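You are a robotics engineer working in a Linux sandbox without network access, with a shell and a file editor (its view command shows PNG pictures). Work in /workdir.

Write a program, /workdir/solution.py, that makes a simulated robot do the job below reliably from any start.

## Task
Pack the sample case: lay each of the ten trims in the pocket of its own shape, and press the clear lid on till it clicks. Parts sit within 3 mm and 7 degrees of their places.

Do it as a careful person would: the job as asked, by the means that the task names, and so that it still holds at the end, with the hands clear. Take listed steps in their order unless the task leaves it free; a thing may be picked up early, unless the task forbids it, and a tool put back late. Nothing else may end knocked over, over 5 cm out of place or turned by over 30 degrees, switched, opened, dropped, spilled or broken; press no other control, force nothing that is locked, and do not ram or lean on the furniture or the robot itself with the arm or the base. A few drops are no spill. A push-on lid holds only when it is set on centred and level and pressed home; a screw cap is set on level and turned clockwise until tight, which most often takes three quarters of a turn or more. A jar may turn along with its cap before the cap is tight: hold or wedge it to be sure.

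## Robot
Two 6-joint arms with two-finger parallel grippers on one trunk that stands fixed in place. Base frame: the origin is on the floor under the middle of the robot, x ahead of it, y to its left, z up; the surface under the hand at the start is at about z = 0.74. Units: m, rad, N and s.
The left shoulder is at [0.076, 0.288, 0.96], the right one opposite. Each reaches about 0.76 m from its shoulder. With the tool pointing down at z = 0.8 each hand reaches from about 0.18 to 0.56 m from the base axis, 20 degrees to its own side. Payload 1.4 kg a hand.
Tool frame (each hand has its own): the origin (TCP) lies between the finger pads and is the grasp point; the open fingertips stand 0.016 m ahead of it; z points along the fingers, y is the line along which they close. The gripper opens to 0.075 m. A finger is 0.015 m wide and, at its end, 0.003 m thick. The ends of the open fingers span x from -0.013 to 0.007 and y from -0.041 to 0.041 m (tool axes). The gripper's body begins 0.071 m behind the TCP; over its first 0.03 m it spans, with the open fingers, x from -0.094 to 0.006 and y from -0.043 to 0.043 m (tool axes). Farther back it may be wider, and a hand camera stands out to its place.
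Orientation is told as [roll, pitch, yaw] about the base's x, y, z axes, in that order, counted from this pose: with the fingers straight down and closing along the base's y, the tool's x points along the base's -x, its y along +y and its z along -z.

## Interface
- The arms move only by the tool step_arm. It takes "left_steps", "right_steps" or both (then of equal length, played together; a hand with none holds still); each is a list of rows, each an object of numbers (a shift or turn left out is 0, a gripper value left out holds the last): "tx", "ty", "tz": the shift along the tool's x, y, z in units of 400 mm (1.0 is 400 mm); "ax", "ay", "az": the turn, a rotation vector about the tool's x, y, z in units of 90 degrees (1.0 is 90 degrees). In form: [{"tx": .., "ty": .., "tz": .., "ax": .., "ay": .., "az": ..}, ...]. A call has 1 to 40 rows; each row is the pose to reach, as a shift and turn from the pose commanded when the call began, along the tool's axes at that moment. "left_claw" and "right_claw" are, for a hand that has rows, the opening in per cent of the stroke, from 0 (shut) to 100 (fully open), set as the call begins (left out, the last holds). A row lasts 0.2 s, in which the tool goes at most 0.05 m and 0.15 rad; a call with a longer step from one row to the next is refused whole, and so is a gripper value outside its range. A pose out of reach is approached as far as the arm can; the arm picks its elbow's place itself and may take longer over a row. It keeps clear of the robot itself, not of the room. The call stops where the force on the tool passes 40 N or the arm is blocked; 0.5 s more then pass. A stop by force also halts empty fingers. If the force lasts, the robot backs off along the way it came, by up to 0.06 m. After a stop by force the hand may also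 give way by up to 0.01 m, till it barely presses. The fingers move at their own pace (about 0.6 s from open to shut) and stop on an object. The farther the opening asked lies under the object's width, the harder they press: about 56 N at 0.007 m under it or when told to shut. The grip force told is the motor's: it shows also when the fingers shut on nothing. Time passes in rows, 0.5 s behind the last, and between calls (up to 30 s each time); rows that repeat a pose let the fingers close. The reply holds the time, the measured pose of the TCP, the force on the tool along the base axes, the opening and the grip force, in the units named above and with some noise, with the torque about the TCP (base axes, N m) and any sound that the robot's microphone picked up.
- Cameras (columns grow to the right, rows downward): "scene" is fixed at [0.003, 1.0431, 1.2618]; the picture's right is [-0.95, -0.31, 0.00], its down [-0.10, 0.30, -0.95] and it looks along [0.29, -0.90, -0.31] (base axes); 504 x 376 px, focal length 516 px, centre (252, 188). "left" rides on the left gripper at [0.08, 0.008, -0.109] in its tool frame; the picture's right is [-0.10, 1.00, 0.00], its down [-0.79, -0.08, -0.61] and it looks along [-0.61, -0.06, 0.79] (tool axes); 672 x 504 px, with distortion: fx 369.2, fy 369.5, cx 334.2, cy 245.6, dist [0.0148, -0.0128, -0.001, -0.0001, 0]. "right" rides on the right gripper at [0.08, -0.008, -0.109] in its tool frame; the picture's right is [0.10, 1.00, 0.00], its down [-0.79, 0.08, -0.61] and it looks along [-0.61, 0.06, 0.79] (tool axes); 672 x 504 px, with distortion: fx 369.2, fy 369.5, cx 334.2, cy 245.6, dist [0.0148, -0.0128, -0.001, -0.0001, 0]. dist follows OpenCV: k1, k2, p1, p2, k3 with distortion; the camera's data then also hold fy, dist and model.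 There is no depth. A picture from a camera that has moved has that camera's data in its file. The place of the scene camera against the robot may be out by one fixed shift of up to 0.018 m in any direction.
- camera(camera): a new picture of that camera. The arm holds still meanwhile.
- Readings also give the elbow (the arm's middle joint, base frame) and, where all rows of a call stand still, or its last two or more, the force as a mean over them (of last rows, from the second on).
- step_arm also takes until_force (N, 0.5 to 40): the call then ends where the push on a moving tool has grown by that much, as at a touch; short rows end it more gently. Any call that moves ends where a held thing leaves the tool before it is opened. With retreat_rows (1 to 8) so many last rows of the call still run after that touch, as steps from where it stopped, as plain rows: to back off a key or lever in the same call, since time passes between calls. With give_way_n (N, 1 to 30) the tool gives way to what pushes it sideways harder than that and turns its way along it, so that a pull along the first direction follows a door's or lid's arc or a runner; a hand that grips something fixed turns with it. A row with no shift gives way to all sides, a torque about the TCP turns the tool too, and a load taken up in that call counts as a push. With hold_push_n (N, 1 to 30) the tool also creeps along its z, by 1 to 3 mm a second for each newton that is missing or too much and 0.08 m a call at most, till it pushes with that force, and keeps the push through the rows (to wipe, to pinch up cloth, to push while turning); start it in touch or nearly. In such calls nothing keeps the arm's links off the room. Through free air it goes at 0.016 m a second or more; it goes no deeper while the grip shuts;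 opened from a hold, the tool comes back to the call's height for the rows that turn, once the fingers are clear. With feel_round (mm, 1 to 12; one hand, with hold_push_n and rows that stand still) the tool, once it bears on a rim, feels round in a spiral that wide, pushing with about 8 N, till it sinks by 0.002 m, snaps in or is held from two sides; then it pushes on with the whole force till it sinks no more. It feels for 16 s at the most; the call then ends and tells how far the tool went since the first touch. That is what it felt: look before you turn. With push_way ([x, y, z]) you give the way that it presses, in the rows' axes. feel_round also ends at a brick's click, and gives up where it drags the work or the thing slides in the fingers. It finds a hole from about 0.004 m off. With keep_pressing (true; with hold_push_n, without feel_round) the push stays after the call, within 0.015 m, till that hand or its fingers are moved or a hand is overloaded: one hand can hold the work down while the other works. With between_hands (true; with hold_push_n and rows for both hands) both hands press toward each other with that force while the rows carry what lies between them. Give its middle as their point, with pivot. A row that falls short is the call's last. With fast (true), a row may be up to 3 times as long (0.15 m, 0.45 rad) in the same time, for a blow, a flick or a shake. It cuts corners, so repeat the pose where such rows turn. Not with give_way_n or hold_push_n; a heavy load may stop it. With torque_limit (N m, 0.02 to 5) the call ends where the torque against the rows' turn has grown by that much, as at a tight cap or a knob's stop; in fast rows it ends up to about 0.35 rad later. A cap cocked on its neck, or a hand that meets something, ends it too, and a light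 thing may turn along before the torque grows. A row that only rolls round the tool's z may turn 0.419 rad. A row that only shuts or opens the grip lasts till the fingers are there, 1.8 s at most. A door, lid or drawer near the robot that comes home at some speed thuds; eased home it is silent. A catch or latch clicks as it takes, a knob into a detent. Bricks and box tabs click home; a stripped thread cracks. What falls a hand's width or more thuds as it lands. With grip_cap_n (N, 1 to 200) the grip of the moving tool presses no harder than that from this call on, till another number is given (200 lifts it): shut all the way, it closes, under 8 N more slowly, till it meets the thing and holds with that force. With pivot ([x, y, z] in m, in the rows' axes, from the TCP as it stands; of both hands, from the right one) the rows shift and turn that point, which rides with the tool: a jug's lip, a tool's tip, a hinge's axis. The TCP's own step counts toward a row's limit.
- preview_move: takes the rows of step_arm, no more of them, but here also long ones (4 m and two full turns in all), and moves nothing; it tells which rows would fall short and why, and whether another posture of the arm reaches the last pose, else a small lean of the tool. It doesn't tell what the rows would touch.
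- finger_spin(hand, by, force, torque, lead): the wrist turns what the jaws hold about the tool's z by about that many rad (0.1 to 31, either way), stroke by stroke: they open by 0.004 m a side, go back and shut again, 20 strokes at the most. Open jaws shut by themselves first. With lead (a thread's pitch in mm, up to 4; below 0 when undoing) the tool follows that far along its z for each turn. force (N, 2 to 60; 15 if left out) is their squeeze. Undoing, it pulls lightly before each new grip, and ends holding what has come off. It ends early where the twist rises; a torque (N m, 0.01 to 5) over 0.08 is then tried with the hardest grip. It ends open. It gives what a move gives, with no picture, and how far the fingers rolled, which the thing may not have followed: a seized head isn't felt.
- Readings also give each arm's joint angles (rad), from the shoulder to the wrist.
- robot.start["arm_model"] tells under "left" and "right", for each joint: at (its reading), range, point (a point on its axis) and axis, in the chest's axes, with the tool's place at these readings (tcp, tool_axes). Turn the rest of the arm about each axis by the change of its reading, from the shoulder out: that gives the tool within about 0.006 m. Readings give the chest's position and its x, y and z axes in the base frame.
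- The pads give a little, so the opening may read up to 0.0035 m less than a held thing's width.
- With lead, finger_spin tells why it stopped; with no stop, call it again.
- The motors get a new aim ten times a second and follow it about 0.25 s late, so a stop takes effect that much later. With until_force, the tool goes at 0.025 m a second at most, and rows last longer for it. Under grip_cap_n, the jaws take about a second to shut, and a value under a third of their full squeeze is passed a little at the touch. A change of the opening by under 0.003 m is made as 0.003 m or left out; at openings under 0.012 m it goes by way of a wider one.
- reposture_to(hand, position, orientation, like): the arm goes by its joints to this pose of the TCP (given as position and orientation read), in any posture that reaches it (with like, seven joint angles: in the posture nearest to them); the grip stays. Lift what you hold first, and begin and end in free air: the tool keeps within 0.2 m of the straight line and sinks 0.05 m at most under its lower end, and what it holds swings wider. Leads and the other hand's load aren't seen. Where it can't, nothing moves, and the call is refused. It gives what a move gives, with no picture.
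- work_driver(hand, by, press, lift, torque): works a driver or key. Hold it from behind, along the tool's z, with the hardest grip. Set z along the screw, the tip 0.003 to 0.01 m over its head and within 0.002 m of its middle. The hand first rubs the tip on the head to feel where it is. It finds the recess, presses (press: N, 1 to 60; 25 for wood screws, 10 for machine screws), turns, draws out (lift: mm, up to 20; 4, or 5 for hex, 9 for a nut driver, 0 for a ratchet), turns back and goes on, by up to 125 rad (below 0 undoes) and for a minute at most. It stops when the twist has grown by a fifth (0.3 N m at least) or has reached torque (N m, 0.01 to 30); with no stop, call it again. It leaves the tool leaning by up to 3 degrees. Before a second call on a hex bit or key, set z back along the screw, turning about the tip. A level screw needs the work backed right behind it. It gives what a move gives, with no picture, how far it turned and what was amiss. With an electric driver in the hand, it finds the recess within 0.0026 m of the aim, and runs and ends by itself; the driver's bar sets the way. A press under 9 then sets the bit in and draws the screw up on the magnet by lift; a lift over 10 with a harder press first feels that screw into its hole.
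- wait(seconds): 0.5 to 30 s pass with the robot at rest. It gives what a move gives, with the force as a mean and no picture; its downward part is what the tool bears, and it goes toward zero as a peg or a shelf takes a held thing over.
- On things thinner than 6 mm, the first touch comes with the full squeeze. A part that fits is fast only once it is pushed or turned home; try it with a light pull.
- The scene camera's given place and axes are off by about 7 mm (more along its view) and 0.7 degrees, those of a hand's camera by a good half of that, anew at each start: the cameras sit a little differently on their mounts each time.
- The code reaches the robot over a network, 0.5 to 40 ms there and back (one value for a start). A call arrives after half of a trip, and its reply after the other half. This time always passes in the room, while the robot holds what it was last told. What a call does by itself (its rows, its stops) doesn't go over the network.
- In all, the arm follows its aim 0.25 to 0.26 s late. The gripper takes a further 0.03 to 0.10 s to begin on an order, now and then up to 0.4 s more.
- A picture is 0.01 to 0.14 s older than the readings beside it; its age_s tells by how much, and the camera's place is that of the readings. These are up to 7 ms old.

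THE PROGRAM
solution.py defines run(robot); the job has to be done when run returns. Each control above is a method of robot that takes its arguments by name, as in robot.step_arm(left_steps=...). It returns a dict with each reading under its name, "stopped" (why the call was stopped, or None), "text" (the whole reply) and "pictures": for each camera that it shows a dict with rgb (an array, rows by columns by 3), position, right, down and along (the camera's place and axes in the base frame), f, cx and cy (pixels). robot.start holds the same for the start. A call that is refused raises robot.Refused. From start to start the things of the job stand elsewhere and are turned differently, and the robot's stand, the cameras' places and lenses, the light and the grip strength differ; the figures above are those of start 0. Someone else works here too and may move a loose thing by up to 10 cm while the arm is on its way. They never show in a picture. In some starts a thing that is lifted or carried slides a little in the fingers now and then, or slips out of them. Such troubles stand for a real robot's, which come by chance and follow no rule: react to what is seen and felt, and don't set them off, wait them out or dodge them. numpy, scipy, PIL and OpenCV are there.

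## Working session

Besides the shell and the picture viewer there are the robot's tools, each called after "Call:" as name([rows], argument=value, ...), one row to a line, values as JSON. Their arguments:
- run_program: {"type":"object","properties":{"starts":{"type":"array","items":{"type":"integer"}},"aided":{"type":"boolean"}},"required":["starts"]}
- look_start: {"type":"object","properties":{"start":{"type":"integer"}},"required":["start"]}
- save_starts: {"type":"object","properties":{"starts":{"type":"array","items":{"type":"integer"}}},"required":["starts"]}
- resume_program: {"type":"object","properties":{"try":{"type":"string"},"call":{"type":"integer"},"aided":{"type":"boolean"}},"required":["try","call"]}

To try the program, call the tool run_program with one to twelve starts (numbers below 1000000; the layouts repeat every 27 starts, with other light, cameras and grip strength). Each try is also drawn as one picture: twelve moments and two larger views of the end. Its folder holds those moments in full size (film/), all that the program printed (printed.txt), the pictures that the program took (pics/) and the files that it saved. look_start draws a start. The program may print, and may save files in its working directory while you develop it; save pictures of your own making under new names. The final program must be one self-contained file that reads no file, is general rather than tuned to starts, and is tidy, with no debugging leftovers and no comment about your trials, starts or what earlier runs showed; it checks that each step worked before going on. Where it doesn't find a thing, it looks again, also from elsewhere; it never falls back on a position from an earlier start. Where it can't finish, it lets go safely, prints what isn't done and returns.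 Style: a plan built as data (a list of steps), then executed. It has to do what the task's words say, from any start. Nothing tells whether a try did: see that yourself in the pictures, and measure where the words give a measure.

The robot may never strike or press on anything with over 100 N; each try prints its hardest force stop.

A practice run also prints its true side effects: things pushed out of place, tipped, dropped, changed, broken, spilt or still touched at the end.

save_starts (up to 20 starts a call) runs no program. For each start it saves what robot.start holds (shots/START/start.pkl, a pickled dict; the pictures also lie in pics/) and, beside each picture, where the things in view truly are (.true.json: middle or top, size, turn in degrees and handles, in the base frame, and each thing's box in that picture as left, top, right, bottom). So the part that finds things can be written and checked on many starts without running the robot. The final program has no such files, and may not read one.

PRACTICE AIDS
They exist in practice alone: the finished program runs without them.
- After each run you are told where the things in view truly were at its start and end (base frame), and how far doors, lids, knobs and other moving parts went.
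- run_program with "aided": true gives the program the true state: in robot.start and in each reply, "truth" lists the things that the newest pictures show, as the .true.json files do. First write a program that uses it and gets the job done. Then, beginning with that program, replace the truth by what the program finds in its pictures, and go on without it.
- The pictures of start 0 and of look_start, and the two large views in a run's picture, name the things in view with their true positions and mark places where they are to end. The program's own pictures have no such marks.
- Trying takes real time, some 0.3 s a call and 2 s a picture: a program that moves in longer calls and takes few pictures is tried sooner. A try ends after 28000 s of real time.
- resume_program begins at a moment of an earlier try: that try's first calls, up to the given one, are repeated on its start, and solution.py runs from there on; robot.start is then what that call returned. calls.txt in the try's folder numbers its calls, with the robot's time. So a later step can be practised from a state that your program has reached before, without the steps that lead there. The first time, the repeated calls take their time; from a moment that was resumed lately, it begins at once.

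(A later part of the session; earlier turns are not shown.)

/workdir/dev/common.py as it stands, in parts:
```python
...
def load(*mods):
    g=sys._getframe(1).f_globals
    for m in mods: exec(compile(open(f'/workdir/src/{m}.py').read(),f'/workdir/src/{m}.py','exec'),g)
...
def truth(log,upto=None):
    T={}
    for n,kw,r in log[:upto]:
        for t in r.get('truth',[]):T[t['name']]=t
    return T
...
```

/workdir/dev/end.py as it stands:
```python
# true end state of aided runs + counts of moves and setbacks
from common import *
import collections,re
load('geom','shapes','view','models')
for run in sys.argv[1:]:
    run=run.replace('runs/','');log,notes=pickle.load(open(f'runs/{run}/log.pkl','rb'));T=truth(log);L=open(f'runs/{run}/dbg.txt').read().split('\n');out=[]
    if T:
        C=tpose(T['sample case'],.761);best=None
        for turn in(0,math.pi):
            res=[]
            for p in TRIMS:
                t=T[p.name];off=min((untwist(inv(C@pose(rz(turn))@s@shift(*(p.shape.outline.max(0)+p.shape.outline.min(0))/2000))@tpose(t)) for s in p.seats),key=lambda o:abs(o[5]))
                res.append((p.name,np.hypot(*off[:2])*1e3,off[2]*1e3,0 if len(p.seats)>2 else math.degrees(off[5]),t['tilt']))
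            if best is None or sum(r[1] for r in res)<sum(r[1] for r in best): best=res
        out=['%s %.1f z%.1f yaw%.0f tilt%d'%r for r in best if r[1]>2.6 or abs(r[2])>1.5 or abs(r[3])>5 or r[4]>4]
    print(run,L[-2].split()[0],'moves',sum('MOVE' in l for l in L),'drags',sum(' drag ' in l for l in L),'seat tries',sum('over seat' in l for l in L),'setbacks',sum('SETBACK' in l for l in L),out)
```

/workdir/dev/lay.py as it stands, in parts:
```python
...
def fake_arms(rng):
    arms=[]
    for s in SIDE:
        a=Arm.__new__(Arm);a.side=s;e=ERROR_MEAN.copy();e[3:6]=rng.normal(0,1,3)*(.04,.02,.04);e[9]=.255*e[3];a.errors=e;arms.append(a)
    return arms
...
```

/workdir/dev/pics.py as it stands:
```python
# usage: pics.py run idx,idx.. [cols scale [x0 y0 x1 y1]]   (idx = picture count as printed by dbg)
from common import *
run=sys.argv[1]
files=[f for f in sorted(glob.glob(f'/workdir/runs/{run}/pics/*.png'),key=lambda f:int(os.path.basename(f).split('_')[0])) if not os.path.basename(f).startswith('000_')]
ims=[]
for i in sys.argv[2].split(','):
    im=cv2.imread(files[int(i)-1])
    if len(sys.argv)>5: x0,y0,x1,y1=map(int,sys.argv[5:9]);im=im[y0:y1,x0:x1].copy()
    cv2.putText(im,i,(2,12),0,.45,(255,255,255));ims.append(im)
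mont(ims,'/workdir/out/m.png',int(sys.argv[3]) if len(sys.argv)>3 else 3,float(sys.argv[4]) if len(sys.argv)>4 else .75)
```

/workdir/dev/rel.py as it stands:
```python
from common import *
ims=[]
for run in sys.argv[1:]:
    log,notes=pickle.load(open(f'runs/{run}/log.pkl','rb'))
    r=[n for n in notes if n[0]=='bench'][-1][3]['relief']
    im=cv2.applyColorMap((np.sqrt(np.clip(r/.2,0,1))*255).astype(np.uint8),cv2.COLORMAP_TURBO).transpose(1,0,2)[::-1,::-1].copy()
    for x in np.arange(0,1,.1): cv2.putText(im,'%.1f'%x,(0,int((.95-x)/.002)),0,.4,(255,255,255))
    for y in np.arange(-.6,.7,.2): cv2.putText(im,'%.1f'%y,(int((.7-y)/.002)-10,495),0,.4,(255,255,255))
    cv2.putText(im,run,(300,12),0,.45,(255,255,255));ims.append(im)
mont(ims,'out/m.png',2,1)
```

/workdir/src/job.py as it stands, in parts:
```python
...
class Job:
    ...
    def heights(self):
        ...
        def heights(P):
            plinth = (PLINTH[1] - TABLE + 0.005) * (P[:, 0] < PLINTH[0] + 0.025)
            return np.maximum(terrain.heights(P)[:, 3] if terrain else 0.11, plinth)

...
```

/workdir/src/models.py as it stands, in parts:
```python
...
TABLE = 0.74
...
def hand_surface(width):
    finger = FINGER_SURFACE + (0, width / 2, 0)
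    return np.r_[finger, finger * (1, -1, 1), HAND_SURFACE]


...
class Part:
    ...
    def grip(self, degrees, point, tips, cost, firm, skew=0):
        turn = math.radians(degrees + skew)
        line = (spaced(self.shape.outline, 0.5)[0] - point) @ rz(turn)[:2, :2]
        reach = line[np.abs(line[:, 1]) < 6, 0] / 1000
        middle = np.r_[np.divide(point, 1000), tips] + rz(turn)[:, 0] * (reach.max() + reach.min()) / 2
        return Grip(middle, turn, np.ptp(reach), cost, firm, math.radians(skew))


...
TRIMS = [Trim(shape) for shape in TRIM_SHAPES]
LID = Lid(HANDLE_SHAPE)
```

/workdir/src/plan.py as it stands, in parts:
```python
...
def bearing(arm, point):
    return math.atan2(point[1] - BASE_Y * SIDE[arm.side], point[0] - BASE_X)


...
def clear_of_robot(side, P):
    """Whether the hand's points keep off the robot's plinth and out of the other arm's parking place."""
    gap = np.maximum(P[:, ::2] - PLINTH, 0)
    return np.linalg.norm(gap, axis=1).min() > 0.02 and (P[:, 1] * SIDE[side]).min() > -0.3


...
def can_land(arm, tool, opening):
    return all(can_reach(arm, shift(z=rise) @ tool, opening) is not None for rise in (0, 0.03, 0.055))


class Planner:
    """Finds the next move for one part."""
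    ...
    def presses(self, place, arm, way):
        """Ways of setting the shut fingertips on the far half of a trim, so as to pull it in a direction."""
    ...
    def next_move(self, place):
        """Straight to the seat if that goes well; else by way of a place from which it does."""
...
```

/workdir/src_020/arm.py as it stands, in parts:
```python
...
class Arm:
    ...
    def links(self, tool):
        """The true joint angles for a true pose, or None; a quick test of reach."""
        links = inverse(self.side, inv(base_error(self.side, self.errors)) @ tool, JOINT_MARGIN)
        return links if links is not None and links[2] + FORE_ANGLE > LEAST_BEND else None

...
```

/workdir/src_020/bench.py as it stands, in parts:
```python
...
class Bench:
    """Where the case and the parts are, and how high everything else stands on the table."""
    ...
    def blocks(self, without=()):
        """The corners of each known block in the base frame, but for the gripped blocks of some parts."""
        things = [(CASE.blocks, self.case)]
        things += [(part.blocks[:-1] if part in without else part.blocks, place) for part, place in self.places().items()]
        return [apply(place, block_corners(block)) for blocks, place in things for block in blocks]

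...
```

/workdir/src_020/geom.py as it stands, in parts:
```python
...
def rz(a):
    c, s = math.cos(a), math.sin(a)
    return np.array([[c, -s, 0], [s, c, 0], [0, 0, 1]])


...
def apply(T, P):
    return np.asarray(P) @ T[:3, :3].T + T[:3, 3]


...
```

Call:
run_program(starts=[1,11,24,31,32,39,42,43,49], aided=true)

```text
start 1: the program ran to its end; ended at 852 s after 606 calls; force stops 0; side effects: none; picture: runs/031_start1/film.png
truly, at the start (base frame, m): sample case middle [0.377, 0.015, 0.75], turned -91.0 degrees; strap buckle middle [0.504, 0.153, 0.746], turned -158.0 degrees; round ring middle [0.321, -0.2, 0.745], turned -160.0 degrees; wedge cord lock middle [0.466, -0.182, 0.746], turned 111.0 degrees; strap slider middle [0.488, -0.002, 0.745], turned -109.0 degrees; triangle ring middle [0.251, -0.181, 0.745], turned 138.0 degrees; oval cord lock middle [0.245, 0.142, 0.746], turned 122.0 degrees; strap hook middle [0.514, -0.102, 0.745], turned -114.0 degrees; half-round ring middle [0.644, 0.193, 0.745], turned -92.0 degrees; ladder lock middle [0.683, -0.275, 0.745], turned -7.0 degrees; bell cord end middle [0.569, 0.261, 0.747], turned -81.0 degrees; sample case lid middle [0.706, -0.069, 0.764], turned 62.0 degrees; toggle spring middle [0.33, 0.436, 0.753], turned -90.0 degrees; toggle spring middle [0.33, 0.472, 0.753], turned -90.0 degrees; green toggle button middle [0.326, 0.349, 0.759], turned -90.0 degrees; toggle spring middle [0.33, 0.508, 0.753], turned -90.0 degrees
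truly, at the end (base frame, m): sample case middle [0.377, 0.015, 0.75], turned -91.0 degrees; strap buckle middle [0.409, 0.113, 0.762], turned -91.0 degrees; round ring middle [0.408, 0.064, 0.761], turned 49.0 degrees; wedge cord lock middle [0.408, 0.014, 0.762], turned -90.0 degrees; strap slider middle [0.407, -0.036, 0.761], turned -91.0 degrees; triangle ring middle [0.408, -0.084, 0.761], turned -91.0 degrees; oval cord lock middle [0.347, 0.117, 0.762], turned 89.0 degrees; strap hook middle [0.347, 0.067, 0.761], turned -91.0 degrees; half-round ring middle [0.345, 0.017, 0.761], turned -91.0 degrees; ladder lock middle [0.345, -0.035, 0.761], turned -91.0 degrees; bell cord end middle [0.343, -0.083, 0.763], turned -91.0 degrees; sample case lid middle [0.377, 0.015, 0.776], turned 89.0 degrees; toggle spring middle [0.33, 0.508, 0.753], turned -90.0 degrees; toggle spring middle [0.33, 0.544, 0.753], turned -90.0 degrees; toggle spring middle [0.33, 0.472, 0.753], turned -90.0 degrees; rotor middle [0.308, -0.501, 0.747], turned -70.0 degrees
lay the triangle ring in its pocket: the triangle ring is not where it was
the case is packed and closed

start 11: the program ran to its end; ended at 1117 s after 789 calls; force stops 0; side effects: none; picture: runs/031_start11/film.png
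truly, at the start (base frame, m): sample case middle [0.419, -0.008, 0.75], turned -89.0 degrees; strap buckle middle [0.554, 0.209, 0.746], turned 141.0 degrees; round ring middle [0.547, -0.255, 0.745], turned -117.0 degrees; wedge cord lock middle [0.42, -0.185, 0.746], turned -156.0 degrees; strap slider middle [0.709, 0.067, 0.745], turned 95.0 degrees; triangle ring middle [0.358, -0.2, 0.745], turned -74.0 degrees; oval cord lock middle [0.512, 0.327, 0.746], turned 109.0 degrees; strap hook middle [0.61, -0.21, 0.745], turned 152.0 degrees; half-round ring middle [0.346, 0.21, 0.745], turned -86.0 degrees; ladder lock middle [0.732, -0.222, 0.745], turned -24.0 degrees; bell cord end middle [0.754, 0.084, 0.747], turned 64.0 degrees; sample case lid middle [0.588, -0.014, 0.764], turned -87.0 degrees; drum hood middle [0.385, -0.337, 0.75], turned -90.0 degrees; baffle ring middle [0.48, -0.36, 0.749], turned -90.0 degrees; red toggle button middle [0.376, 0.301, 0.759], turned -90.0 degrees; blue toggle button middle [0.424, 0.301, 0.759], turned -90.0 degrees
truly, at the end (base frame, m): sample case middle [0.419, -0.008, 0.75], turned -89.0 degrees; strap buckle middle [0.447, 0.092, 0.762], turned -89.0 degrees; round ring middle [0.45, 0.043, 0.761], turned 79.0 degrees; wedge cord lock middle [0.45, -0.008, 0.762], turned -90.0 degrees; strap slider middle [0.449, -0.057, 0.761], turned -89.0 degrees; triangle ring middle [0.453, -0.109, 0.761], turned -89.0 degrees; oval cord lock middle [0.386, 0.09, 0.762], turned 91.0 degrees; strap hook middle [0.386, 0.043, 0.761], turned -89.0 degrees; half-round ring middle [0.388, -0.008, 0.761], turned -89.0 degrees; ladder lock middle [0.389, -0.059, 0.761], turned -89.0 degrees; bell cord end middle [0.389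, -0.109, 0.763], turned -92.0 degrees; sample case lid middle [0.419, -0.008, 0.776], turned -89.0 degrees; rotor middle [0.358, -0.501, 0.747], turned -70.0 degrees; small thumb nut middle [0.358, -0.565, 0.747], turned -90.0 degrees; spring holder middle [0.38, 0.49, 0.744], turned -90.0 degrees; floor disc middle [0.352, -0.423, 0.745], turned -90.0 degrees
lay the ladder lock in its pocket: stopped in row 4 (right hand): the held thing left the tool; the commanded pose is now the measured one
lay the strap slider in its pocket: stopped in row 14 (left hand): the held thing left the tool; the commanded pose is now the measured one
lay the bell cord end in its pocket: the bell cord end did not follow the fingertips
lay the bell cord end in its pocket: the hand does not get down to the bell cord end
press the lid on: stopped in row 4 (left hand): the held thing left the tool; the commanded pose is now the measured one
the case is packed and closed

start 24: the program ran to its end; ended at 979 s after 672 calls; force stops 0; side effects: none; picture: runs/031_start24/film.png
truly, at the start (base frame, m): sample case middle [0.406, 0.109, 0.75], turned -85.0 degrees; strap buckle middle [0.414, 0.291, 0.746], turned 67.0 degrees; round ring middle [0.256, 0.14, 0.745], turned 139.0 degrees; wedge cord lock middle [0.491, -0.093, 0.746], turned 110.0 degrees; strap slider middle [0.699, 0.303, 0.745], turned 121.0 degrees; triangle ring middle [0.279, -0.016, 0.745], turned 33.0 degrees; oval cord lock middle [0.398, 0.369, 0.746], turned 69.0 degrees; strap hook middle [0.713, -0.008, 0.745], turned -17.0 degrees; half-round ring middle [0.509, 0.381, 0.745], turned 25.0 degrees; ladder lock middle [0.562, -0.098, 0.745], turned 61.0 degrees; bell cord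 end middle [0.347, 0.312, 0.747], turned 168.0 degrees; sample case lid middle [0.702, 0.167, 0.764], turned 13.0 degrees; drum hood middle [0.335, -0.187, 0.75], turned -90.0 degrees; blue toggle button middle [0.374, 0.451, 0.759], turned -90.0 degrees; red toggle button middle [0.326, 0.451, 0.759], turned -90.0 degrees; floor disc middle [0.302, -0.273, 0.745], turned -90.0 degrees
truly, at the end (base frame, m): sample case middle [0.406, 0.109, 0.75], turned -85.0 degrees; strap buckle middle [0.427, 0.211, 0.762], turned -85.0 degrees; round ring middle [0.433, 0.16, 0.761], turned -52.0 degrees; wedge cord lock middle [0.438, 0.112, 0.762], turned -86.0 degrees; strap slider middle [0.44, 0.063, 0.761], turned -85.0 degrees; triangle ring middle [0.446, 0.012, 0.761], turned -85.0 degrees; oval cord lock middle [0.366, 0.207, 0.762], turned -86.0 degrees; strap hook middle [0.369, 0.157, 0.761], turned -85.0 degrees; half-round ring middle [0.375, 0.108, 0.761], turned -85.0 degrees; ladder lock middle [0.379, 0.056, 0.761], turned -86.0 degrees; bell cord end middle [0.382, 0.005, 0.763], turned -86.0 degrees; sample case lid middle [0.406, 0.109, 0.776], turned -85.0 degrees; green toggle button middle [0.326, 0.499, 0.759], turned -90.0 degrees; red toggle button middle [0.326, 0.451, 0.759], turned -90.0 degrees; yellow toggle button middle [0.374, 0.499, 0.759], turned -90.0 degrees; blue toggle button middle [0.374, 0.451, 0.759], turned -90.0 degrees
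lay the round ring in its pocket: the round ring is not where it was
lay the strap hook in its pocket: the strap hook was not gripped
the case is packed and closed

start 31: the program ran to its end; ended at 1032 s after 734 calls; force stops 0; side effects: none; picture: runs/031_start31/film.png
truly, at the start (base frame, m): sample case middle [0.356, 0.076, 0.75], turned -76.0 degrees; strap buckle middle [0.324, 0.28, 0.746], turned -158.0 degrees; round ring middle [0.36, -0.168, 0.745], turned -90.0 degrees; wedge cord lock middle [0.67, 0.014, 0.746], turned 155.0 degrees; strap slider middle [0.519, 0.148, 0.745], turned -73.0 degrees; triangle ring middle [0.457, -0.117, 0.745], turned 91.0 degrees; oval cord lock middle [0.26, 0.311, 0.746], turned 102.0 degrees; strap hook middle [0.31, -0.167, 0.745], turned -179.0 degrees; half-round ring middle [0.578, 0.222, 0.745], turned 172.0 degrees; ladder lock middle [0.631, -0.198, 0.745], turned 79.0 degrees; bell cord end middle [0.571, 0.128, 0.747], turned -115.0 degrees; sample case lid middle [0.559, -0.031, 0.764], turned -90.0 degrees; drum hood middle [0.335, -0.287, 0.75], turned -90.0 degrees; red toggle button middle [0.326, 0.351, 0.759], turned -90.0 degrees; blue toggle button middle [0.374, 0.351, 0.759], turned -90.0 degrees; baffle ring middle [0.43, -0.31, 0.749], turned -90.0 degrees
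truly, at the end (base frame, m): sample case middle [0.356, 0.076, 0.75], turned -76.0 degrees; strap buckle middle [0.362, 0.181, 0.762], turned -76.0 degrees; round ring middle [0.375, 0.132, 0.761], turned 111.0 degrees; wedge cord lock middle [0.385, 0.084, 0.762], turned -76.0 degrees; strap slider middle [0.399, 0.036, 0.761], turned -76.0 degrees; triangle ring middle [0.41, -0.012, 0.761], turned -77.0 degrees; oval cord lock middle [0.301, 0.166, 0.762], turned 104.0 degrees; strap hook middle [0.314, 0.119, 0.761], turned -76.0 degrees; half-round ring middle [0.325, 0.07, 0.761], turned -74.0 degrees; ladder lock middle [0.338, 0.02, 0.761], turned -76.0 degrees; bell cord end middle [0.349, -0.028, 0.763], turned -78.0 degrees; sample case lid middle [0.356, 0.076, 0.776], turned -76.0 degrees; spring holder middle [0.33, 0.54, 0.744], turned -90.0 degrees; green toggle button middle [0.326, 0.399, 0.759], turned -90.0 degrees; yellow toggle button middle [0.374, 0.399, 0.759], turned -90.0 degrees; red toggle button middle [0.326, 0.351, 0.759], turned -90.0 degrees
lay the triangle ring in its pocket: the triangle ring was not gripped
lay the wedge cord lock in its pocket: the wedge cord lock is not where it was
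lay the wedge cord lock in its pocket: the wedge cord lock is not where it was
lay the wedge cord lock in its pocket: the wedge cord lock is not where it was
lay the wedge cord lock in its pocket: the wedge cord lock is not where it was
press the lid on: not every trim is in its pocket
the case is packed and closed

start 32: the program ran to its end; ended at 1042 s after 671 calls; force stops 0; side effects: none; picture: runs/031_start32/film.png
truly, at the start (base frame, m): sample case middle [0.302, 0.05, 0.75], turned -90.0 degrees; strap buckle middle [0.347, 0.263, 0.746], turned 177.0 degrees; round ring middle [0.197, -0.194, 0.745], turned -162.0 degrees; wedge cord lock middle [0.257, -0.143, 0.746], turned 31.0 degrees; strap slider middle [0.504, 0.271, 0.745], turned -33.0 degrees; triangle ring middle [0.396, -0.165, 0.745], turned 15.0 degrees; oval cord lock middle [0.423, 0.293, 0.746], turned 107.0 degrees; strap hook middle [0.62, -0.241, 0.745], turned -139.0 degrees; half-round ring middle [0.411, 0.192, 0.745], turned 93.0 degrees; ladder lock middle [0.543, -0.106, 0.745], turned -129.0 degrees; bell cord end middle [0.64, 0.27, 0.747], turned 144.0 degrees; sample case lid middle [0.595, 0.043, 0.764], turned -160.0 degrees; toggle spring middle [0.28, 0.522, 0.753], turned -90.0 degrees; toggle spring middle [0.28, 0.558, 0.753], turned -90.0 degrees; toggle spring middle [0.28, 0.486, 0.753], turned -90.0 degrees; toggle spring middle [0.28, 0.594, 0.753], turned -90.0 degrees
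truly, at the end (base frame, m): sample case middle [0.302, 0.051, 0.75], turned -90.0 degrees; strap buckle middle [0.332, 0.151, 0.762], turned -90.0 degrees; round ring middle [0.333, 0.099, 0.761], turned 138.0 degrees; wedge cord lock middle [0.334, 0.051, 0.762], turned -90.0 degrees; strap slider middle [0.333, 0.001, 0.761], turned -90.0 degrees; triangle ring middle [0.335, -0.049, 0.761], turned -90.0 degrees; oval cord lock middle [0.271, 0.151, 0.762], turned 90.0 degrees; strap hook middle [0.27, 0.101, 0.761], turned -90.0 degrees; half-round ring middle [0.272, 0.052, 0.761], turned -90.0 degrees; ladder lock middle [0.272, -0.001, 0.761], turned -90.0 degrees; bell cord end middle [0.271, -0.049, 0.763], turned -90.0 degrees; sample case lid middle [0.302, 0.051, 0.776], turned -90.0 degrees; small thumb nut middle [0.258, -0.515, 0.747], turned -90.0 degrees; green toggle button middle [0.276, 0.399, 0.759], turned -90.0 degrees; yellow toggle button middle [0.324, 0.399, 0.759], turned -90.0 degrees; rotor middle [0.258, -0.451, 0.747], turned -70.0 degrees
lay the round ring in its pocket: the round ring cannot be reached
press the lid on: not every trim is in its pocket
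lay the round ring in its pocket: the round ring cannot be reached
press the lid on: not every trim is in its pocket
lay the round ring in its pocket: the round ring cannot be reached
press the lid on: not every trim is in its pocket
the case is packed and closed

start 39: the program ran to its end; ended at 713 s after 516 calls; force stops 0; side effects: none; picture: runs/031_start39/film.png
truly, at the start (base frame, m): sample case middle [0.33, 0.09, 0.75], turned -90.0 degrees; strap buckle middle [0.352, 0.283, 0.746], turned 134.0 degrees; round ring middle [0.443, -0.146, 0.745], turned -153.0 degrees; wedge cord lock middle [0.205, 0.028, 0.746], turned -57.0 degrees; strap slider middle [0.435, -0.04, 0.745], turned 7.0 degrees; triangle ring middle [0.347, -0.085, 0.745], turned 79.0 degrees; oval cord lock middle [0.217, 0.092, 0.746], turned 31.0 degrees; strap hook middle [0.536, -0.007, 0.745], turned 171.0 degrees; half-round ring middle [0.454, 0.248, 0.745], turned -22.0 degrees; ladder lock middle [0.672, -0.044, 0.745], turned -19.0 degrees; bell cord end middle [0.442, 0.412, 0.747], turned 71.0 degrees; sample case lid middle [0.556, 0.132, 0.764], turned -5.0 degrees; blue toggle button middle [0.324, 0.401, 0.759], turned -90.0 degrees; red toggle button middle [0.276, 0.401, 0.759], turned -90.0 degrees; drum hood middle [0.285, -0.237, 0.75], turned -90.0 degrees; button holder middle [0.3, 0.425, 0.745], turned -90.0 degrees
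truly, at the end (base frame, m): sample case middle [0.33, 0.09, 0.75], turned -90.0 degrees; strap buckle middle [0.36, 0.191, 0.762], turned -90.0 degrees; round ring middle [0.36, 0.139, 0.761], turned 57.0 degrees; wedge cord lock middle [0.36, 0.09, 0.762], turned -91.0 degrees; strap slider middle [0.361, 0.04, 0.761], turned 90.0 degrees; triangle ring middle [0.363, -0.01, 0.761], turned -90.0 degrees; strap hook middle [0.298, 0.141, 0.761], turned -90.0 degrees; half-round ring middle [0.298, 0.089, 0.761], turned -90.0 degrees; ladder lock middle [0.299, 0.039, 0.761], turned -91.0 degrees; bell cord end middle [0.299, -0.009, 0.763], turned -91.0 degrees; sample case lid middle [0.33, 0.09, 0.776], turned -90.0 degrees; green toggle button middle [0.276, 0.449, 0.759], turned -90.0 degrees; yellow toggle button middle [0.324, 0.449, 0.759], turned -90.0 degrees; red toggle button middle [0.276, 0.401, 0.759], turned -90.0 degrees; small thumb nut middle [0.258, -0.465, 0.747], turned -90.0 degrees; blue toggle button middle [0.324, 0.401, 0.759], turned -90.0 degrees
lay the wedge cord lock in its pocket: stopped in row 12 (left hand): the held thing left the tool; the commanded pose is now the measured one
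the case is packed and closed

start 42: the program ran to its end; ended at 1067 s after 717 calls; force stops 0; side effects: none; picture: runs/031_start42/film.png
truly, at the start (base frame, m): sample case middle [0.398, 0.124, 0.75], turned -95.0 degrees; strap buckle middle [0.401, 0.341, 0.746], turned 8.0 degrees; round ring middle [0.279, 0.256, 0.745], turned 9.0 degrees; wedge cord lock middle [0.548, -0.092, 0.746], turned -177.0 degrees; strap slider middle [0.593, 0.357, 0.745], turned 33.0 degrees; triangle ring middle [0.312, -0.061, 0.745], turned -132.0 degrees; oval cord lock middle [0.485, 0.316, 0.746], turned 60.0 degrees; strap hook middle [0.71, -0.048, 0.745], turned 163.0 degrees; half-round ring middle [0.479, 0.468, 0.745], turned 161.0 degrees; ladder lock middle [0.404, -0.061, 0.745], turned -79.0 degrees; bell cord end middle [0.716, 0.391, 0.747], turned -85.0 degrees; sample case lid middle [0.682, 0.13, 0.764], turned 14.0 degrees; drum hood middle [0.335, -0.187, 0.75], turned -90.0 degrees; baffle ring middle [0.43, -0.21, 0.749], turned -90.0 degrees; floor disc middle [0.302, -0.273, 0.745], turned -90.0 degrees; separator drum middle [0.521, -0.208, 0.776], turned -140.0 degrees
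truly, at the end (base frame, m): sample case middle [0.398, 0.124, 0.75], turned -95.0 degrees; strap buckle middle [0.439, 0.221, 0.762], turned -97.0 degrees; round ring middle [0.434, 0.172, 0.761], turned 19.0 degrees; wedge cord lock middle [0.428, 0.12, 0.762], turned -96.0 degrees; strap slider middle [0.424, 0.071, 0.761], turned -95.0 degrees; triangle ring middle [0.42, 0.022, 0.761], turned -95.0 degrees; oval cord lock middle [0.375, 0.226, 0.762], turned 85.0 degrees; strap hook middle [0.371, 0.177, 0.761], turned -95.0 degrees; half-round ring middle [0.366, 0.127, 0.761], turned -95.0 degrees; ladder lock middle [0.363, 0.076, 0.761], turned -96.0 degrees; bell cord end middle [0.716, 0.391, 0.747], turned -85.0 degrees; sample case lid middle [0.621, 0.175, 0.764], turned -1.0 degrees; green toggle button middle [0.326, 0.499, 0.759], turned -90.0 degrees; red toggle button middle [0.326, 0.451, 0.759], turned -90.0 degrees; yellow toggle button middle [0.374, 0.499, 0.759], turned -90.0 degrees; blue toggle button middle [0.374, 0.451, 0.759], turned -90.0 degrees
lay the bell cord end in its pocket: the bell cord end cannot be reached
lay the strap hook in its pocket: the hand does not get down to the strap hook
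lay the strap hook in its pocket: the lid is not where it was
press the lid on: not every trim is in its pocket
lay the bell cord end in its pocket: the bell cord end cannot be reached
press the lid on: not every trim is in its pocket
lay the bell cord end in its pocket: the bell cord end cannot be reached
press the lid on: not every trim is in its pocket
lay the bell cord end in its pocket: the bell cord end cannot be reached
press the lid on: not every trim is in its pocket
lay the bell cord end in its pocket: the bell cord end cannot be reached
press the lid on: not every trim is in its pocket
not done: bell cord end, lid

start 43: the program ran to its end; ended at 946 s after 670 calls; force stops 0; side effects: none; picture: runs/031_start43/film.png
truly, at the start (base frame, m): sample case middle [0.314, 0.172, 0.75], turned -93.0 degrees; strap buckle middle [0.545, 0.342, 0.746], turned 24.0 degrees; round ring middle [0.215, -0.043, 0.745], turned 95.0 degrees; wedge cord lock middle [0.421, -0.103, 0.746], turned 114.0 degrees; strap slider middle [0.635, -0.038, 0.745], turned -19.0 degrees; triangle ring middle [0.327, -0.015, 0.745], turned 131.0 degrees; oval cord lock middle [0.621, 0.174, 0.746], turned 24.0 degrees; strap hook middle [0.485, -0.082, 0.745], turned 100.0 degrees; half-round ring middle [0.473, 0.349, 0.745], turned 159.0 degrees; ladder lock middle [0.699, -0.015, 0.745], turned -111.0 degrees; bell cord end middle [0.41, 0.36, 0.747], turned -106.0 degrees; sample case lid middle [0.506, 0.133, 0.764], turned -90.0 degrees; small thumb nut middle [0.258, -0.415, 0.747], turned -90.0 degrees; separator base middle [0.395, -0.405, 0.779], turned -90.0 degrees; rotor middle [0.258, -0.351, 0.747], turned -70.0 degrees; battery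 middle [0.375, -0.57, 0.765], turned -90.0 degrees
truly, at the end (base frame, m): sample case middle [0.314, 0.172, 0.75], turned -93.0 degrees; strap buckle middle [0.349, 0.27, 0.762], turned -93.0 degrees; round ring middle [0.346, 0.22, 0.761], turned 77.0 degrees; wedge cord lock middle [0.345, 0.169, 0.762], turned -93.0 degrees; strap slider middle [0.342, 0.122, 0.761], turned 87.0 degrees; triangle ring middle [0.34, 0.07, 0.761], turned -93.0 degrees; oval cord lock middle [0.287, 0.273, 0.762], turned -93.0 degrees; strap hook middle [0.284, 0.224, 0.761], turned -93.0 degrees; half-round ring middle [0.282, 0.174, 0.761], turned -93.0 degrees; ladder lock middle [0.281, 0.123, 0.761], turned -93.0 degrees; bell cord end middle [0.277, 0.074, 0.763], turned -93.0 degrees; sample case lid middle [0.314, 0.172, 0.776], turned 88.0 degrees; red toggle button middle [0.276, 0.451, 0.759], turned -90.0 degrees; blue toggle button middle [0.324, 0.451, 0.759], turned -90.0 degrees; button holder middle [0.3, 0.475, 0.745], turned -90.0 degrees; catch cup middle [0.28, -0.6, 0.758], turned -90.0 degrees
lay the oval cord lock in its pocket: stopped in row 5 (left hand): the held thing left the tool; the commanded pose is now the measured one
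lay the strap slider in its pocket: the hand does not get down to the strap slider
lay the strap slider in its pocket: the strap slider was not gripped
lay the ladder lock in its pocket: the hand does not get down to the ladder lock
lay the ladder lock in its pocket: the hand does not get over the ladder lock
lay the ladder lock in its pocket: the hand does not get down to the ladder lock
the case is packed and closed

start 49: the program ran to its end; ended at 951 s after 639 calls; force stops 0; side effects: none; picture: runs/031_start49/film.png
truly, at the start (base frame, m): sample case middle [0.36, -0.02, 0.75], turned -97.0 degrees; strap buckle middle [0.436, 0.168, 0.746], turned -53.0 degrees; round ring middle [0.717, -0.095, 0.745], turned 140.0 degrees; wedge cord lock middle [0.711, -0.176, 0.746], turned -121.0 degrees; strap slider middle [0.7, 0.082, 0.745], turned 75.0 degrees; triangle ring middle [0.377, -0.205, 0.745], turned 164.0 degrees; oval cord lock middle [0.515, 0.276, 0.746], turned 171.0 degrees; strap hook middle [0.311, -0.302, 0.745], turned -132.0 degrees; half-round ring middle [0.538, 0.135, 0.745], turned -27.0 degrees; ladder lock middle [0.665, -0.326, 0.745], turned 74.0 degrees; bell cord end middle [0.283, 0.161, 0.747], turned 126.0 degrees; sample case lid middle [0.536, -0.121, 0.764], turned -91.0 degrees; toggle spring middle [0.33, 0.458, 0.753], turned -90.0 degrees; toggle spring middle [0.33, 0.422, 0.753], turned -90.0 degrees; toggle spring middle [0.33, 0.494, 0.753], turned -90.0 degrees; toggle spring middle [0.33, 0.386, 0.753], turned -90.0 degrees
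truly, at the end (base frame, m): sample case middle [0.359, -0.02, 0.75], turned -97.0 degrees; strap buckle middle [0.403, 0.076, 0.762], turned -98.0 degrees; round ring middle [0.395, 0.026, 0.761], turned -87.0 degrees; wedge cord lock middle [0.39, -0.024, 0.762], turned -98.0 degrees; strap slider middle [0.382, -0.074, 0.761], turned -98.0 degrees; triangle ring middle [0.378, -0.123, 0.761], turned -97.0 degrees; oval cord lock middle [0.342, 0.084, 0.762], turned -97.0 degrees; strap hook middle [0.335, 0.034, 0.761], turned -98.0 degrees; half-round ring middle [0.328, -0.015, 0.761], turned -97.0 degrees; ladder lock middle [0.323, -0.064, 0.761], turned -97.0 degrees; bell cord end middle [0.315, -0.115, 0.763], turned -98.0 degrees; sample case lid middle [0.359, -0.02, 0.776], turned 82.0 degrees; floor disc middle [0.302, -0.473, 0.745], turned -90.0 degrees; rotor middle [0.308, -0.551, 0.747], turned -70.0 degrees; spring holder middle [0.33, 0.44, 0.744], turned -90.0 degrees; drum hood middle [0.335, -0.387, 0.75], turned -90.0 degrees
the case is packed and closed
```

```bash
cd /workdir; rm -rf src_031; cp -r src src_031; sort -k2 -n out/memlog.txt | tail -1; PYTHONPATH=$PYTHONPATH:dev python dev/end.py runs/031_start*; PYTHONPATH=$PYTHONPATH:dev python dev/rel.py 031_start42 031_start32
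```

```text
05:04:44 1973 7.00
031_start1 840s moves 16 drags 0 seat tries 12 setbacks 1 []
031_start11 1106s moves 23 drags 5 seat tries 16 setbacks 5 []
031_start24 968s moves 19 drags 2 seat tries 12 setbacks 2 []
031_start31 1018s moves 23 drags 3 seat tries 13 setbacks 5 []
031_start32 1032s moves 14 drags 0 seat tries 15 setbacks 0 []
031_start39 703s moves 13 drags 0 seat tries 11 setbacks 1 []
031_start42 1058s moves 14 drags 1 seat tries 11 setbacks 2 ['bell cord end 510.2 z-16.0 yaw10 tilt0']
031_start43 936s moves 20 drags 1 seat tries 11 setbacks 6 []
031_start49 940s moves 17 drags 2 seat tries 12 setbacks 0 []
```

View /workdir/out/m.png

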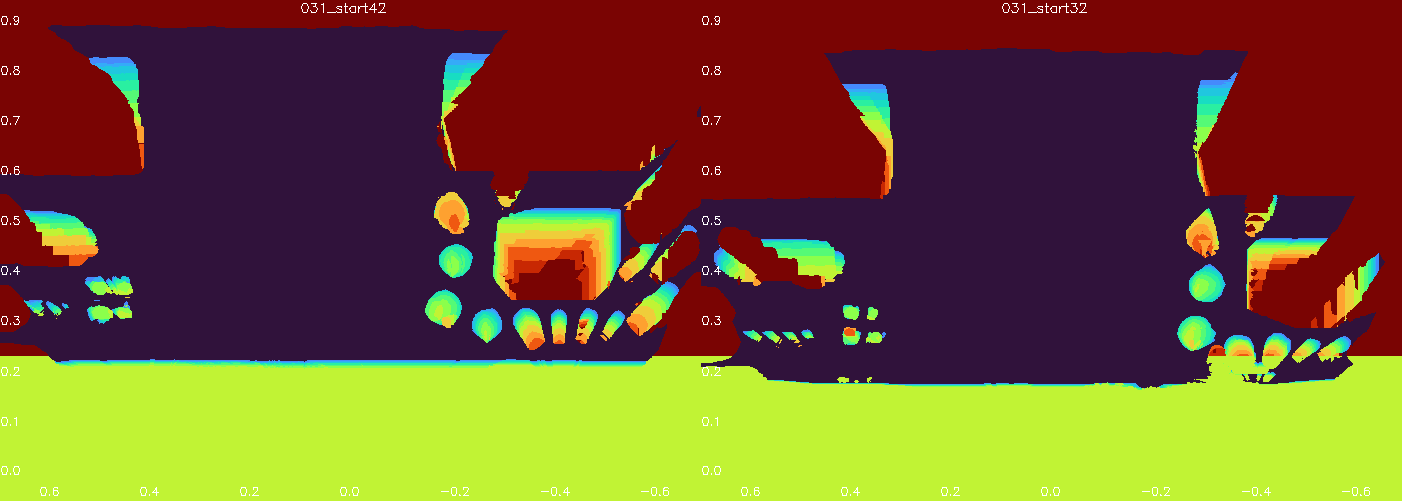

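View /workdir/runs/031_start42/film.png

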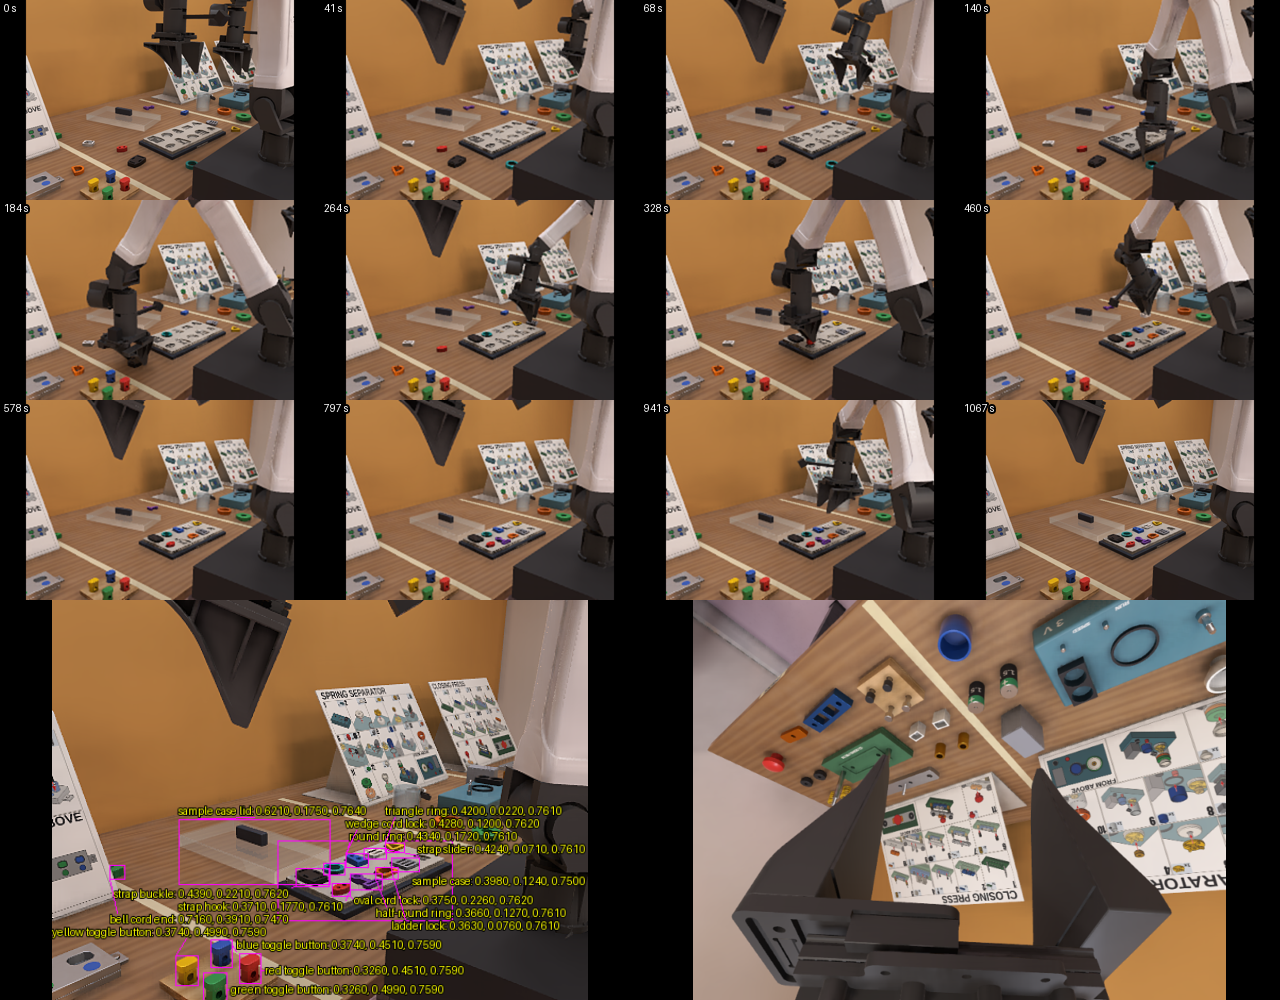

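```bash
cd /workdir && cat > dev/why.py <<'EOF'
from lay import *
run,name=sys.argv[1:3]
log,notes=pickle.load(open(f'runs/{run}/log.pkl','rb'));k=[n[3] for n in notes if n[0]=='bench'][-1]
part=[p for p in TRIMS+[LID] if p.name.startswith(name)][0]
b=Bench();b.relief=k['relief'];b.case=k['case'];b.packed={p:p.seats[0] for p in TRIMS if p is not part};b.loose={LID:k['loose']['lid'],part:k['loose'][part.name]};b.corners=b.blocks()+[np.array([(.3,-.2,.74),(.3,.3,.74),(.7,.25,.74),(.7,-.15,.74)])]
arms=fake_arms(np.random.default_rng(0))
for a in arms:a.errors=k['arms'][a.side][0];print(a.side,a.errors[9])
place=b.loose[part];pl=Planner(b,arms,part);print(place[:3,3])
T=truth(log)
for n,t in T.items():
    if 'leaflet' in n: print(n,t['centre'],t['size'])
out=[]
for h in pl.holds+[h for a in arms for t in (0,-.5,.5,1) for h in pl.presses(place,a,-rz(bearing(a,place[:3,3])+t)[:,0])]:
    tool=place@h.tool;w=h.grip.opening if h.grip else 0.
    if h.arm.links(tool) is None: continue
    hand=hand_surface(w);P=apply(tool,hand);P[:, 2] -= 0.045 * np.maximum(-hand[:, 2], 0);D=pl.terrain.heights(P)+TABLE-P[:,2:]
    if D[:,0].max()>.0005:continue
    bad=D[:,1]>.012
    out.append((bad.sum(),h.arm.side,round(np.degrees(h.lean)),h.grip and round(np.degrees(h.grip.turn)),can_land(h.arm,tool,w),clear_of_robot(h.arm.side,P),np.round(P[bad][:2],3).tolist(),P[:,1].max().round(3)))
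out.sort(key=lambda o:(not o[4],o[0]))
for o in out[:14]:print(o)
m=pl.next_move(place);print(m and (m.hold.arm.side,m.hold.lean,m.cost,m.hold.grip is None))
EOF
PYTHONPATH=$PYTHONPATH:dev python dev/why.py 031_start42 bell; PYTHONPATH=$PYTHONPATH:dev python dev/why.py 031_start32 round;  PYTHONPATH=$PYTHONPATH:dev python dev/pics.py 031_start42 2,3,4,5 2 1
```

```text
left 1.771330962630134e-05
right -0.00986225194538265
[0.717 0.391 0.74 ]
toggle leaflet [0.729, 0.64, 0.873] [0.42, 0.193, 0.265]
(np.int64(4), 'left', 56, None, True, np.True_, [[0.644, 0.412, 0.853], [0.656, 0.413, 0.846]], np.float64(0.468))
(np.int64(5), 'left', 56, None, True, np.True_, [[0.644, 0.414, 0.853], [0.656, 0.416, 0.846]], np.float64(0.47))
(np.int64(5), 'left', 56, None, True, np.True_, [[0.643, 0.416, 0.853], [0.655, 0.418, 0.846]], np.float64(0.472))
(np.int64(5), 'left', 56, None, True, np.True_, [[0.641, 0.416, 0.853], [0.653, 0.418, 0.846]], np.float64(0.473))
(np.int64(8), 'left', 51, None, True, np.True_, [[0.664, 0.417, 0.85], [0.611, 0.418, 0.837]], np.float64(0.471))
(np.int64(8), 'left', 51, None, True, np.True_, [[0.664, 0.414, 0.85], [0.611, 0.416, 0.837]], np.float64(0.469))
(np.int64(9), 'left', 51, None, True, np.True_, [[0.663, 0.419, 0.85], [0.612, 0.414, 0.822]], np.float64(0.473))
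(np.int64(9), 'left', 46, None, True, np.True_, [[0.616, 0.415, 0.83], [0.607, 0.421, 0.853]], np.float64(0.474))
(np.int64(9), 'left', 51, None, True, np.True_, [[0.664, 0.411, 0.83], [0.661, 0.419, 0.85]], np.float64(0.473))
(np.int64(15), 'left', 46, None, True, np.True_, [[0.662, 0.414, 0.863], [0.611, 0.416, 0.853]], np.float64(0.469))
(np.int64(15), 'left', 46, None, True, np.True_, [[0.661, 0.419, 0.863], [0.618, 0.415, 0.83]], np.float64(0.473))
(np.int64(17), 'left', 46, None, True, np.True_, [[0.663, 0.416, 0.863], [0.62, 0.413, 0.83]], np.float64(0.472))
(np.int64(20), 'left', 56, None, True, np.True_, [[0.612, 0.417, 0.824], [0.611, 0.418, 0.84]], np.float64(0.481))
(np.int64(23), 'left', 40, None, True, np.True_, [[0.61, 0.415, 0.855], [0.624, 0.417, 0.839]], np.float64(0.475))
None
left 0.012016201197509221
right 0.007864937203587972
[ 0.197 -0.195  0.74 ]
separator leaflet [0.689, -0.505, 0.873] [0.42, 0.193, 0.265]
toggle leaflet [0.679, 0.54, 0.873] [0.42, 0.193, 0.265]
(np.int64(0), 'left', 0, 90, False, np.False_, [], np.float64(-0.132))
(np.int64(0), 'left', 0, 90, False, np.False_, [], np.float64(-0.132))
(np.int64(0), 'left', 46, 105, False, np.False_, [], np.float64(-0.108))
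(np.int64(0), 'left', 51, 105, False, np.False_, [], np.float64(-0.103))
(np.int64(0), 'left', -12, 105, False, np.False_, [], np.float64(-0.104))
(np.int64(0), 'right', -24, 75, False, np.True_, [], np.float64(-0.145))
(np.int64(0), 'right', -24, 90, False, np.True_, [], np.float64(-0.128))
(np.int64(0), 'left', -24, 105, False, np.False_, [], np.float64(-0.099))
(np.int64(0), 'right', -24, 105, False, np.False_, [], np.float64(-0.099))
(np.int64(0), 'right', -24, 90, False, np.True_, [], np.float64(-0.128))
(np.int64(0), 'right', -36, 90, False, np.False_, [], np.float64(-0.127))
(np.int64(0), 'right', -36, 90, False, np.True_, [], np.float64(-0.127))
(np.int64(0), 'left', 20, None, False, np.False_, [], np.float64(-0.101))
(np.int64(0), 'left', 20, None, False, np.False_, [], np.float64(-0.084))
None
```

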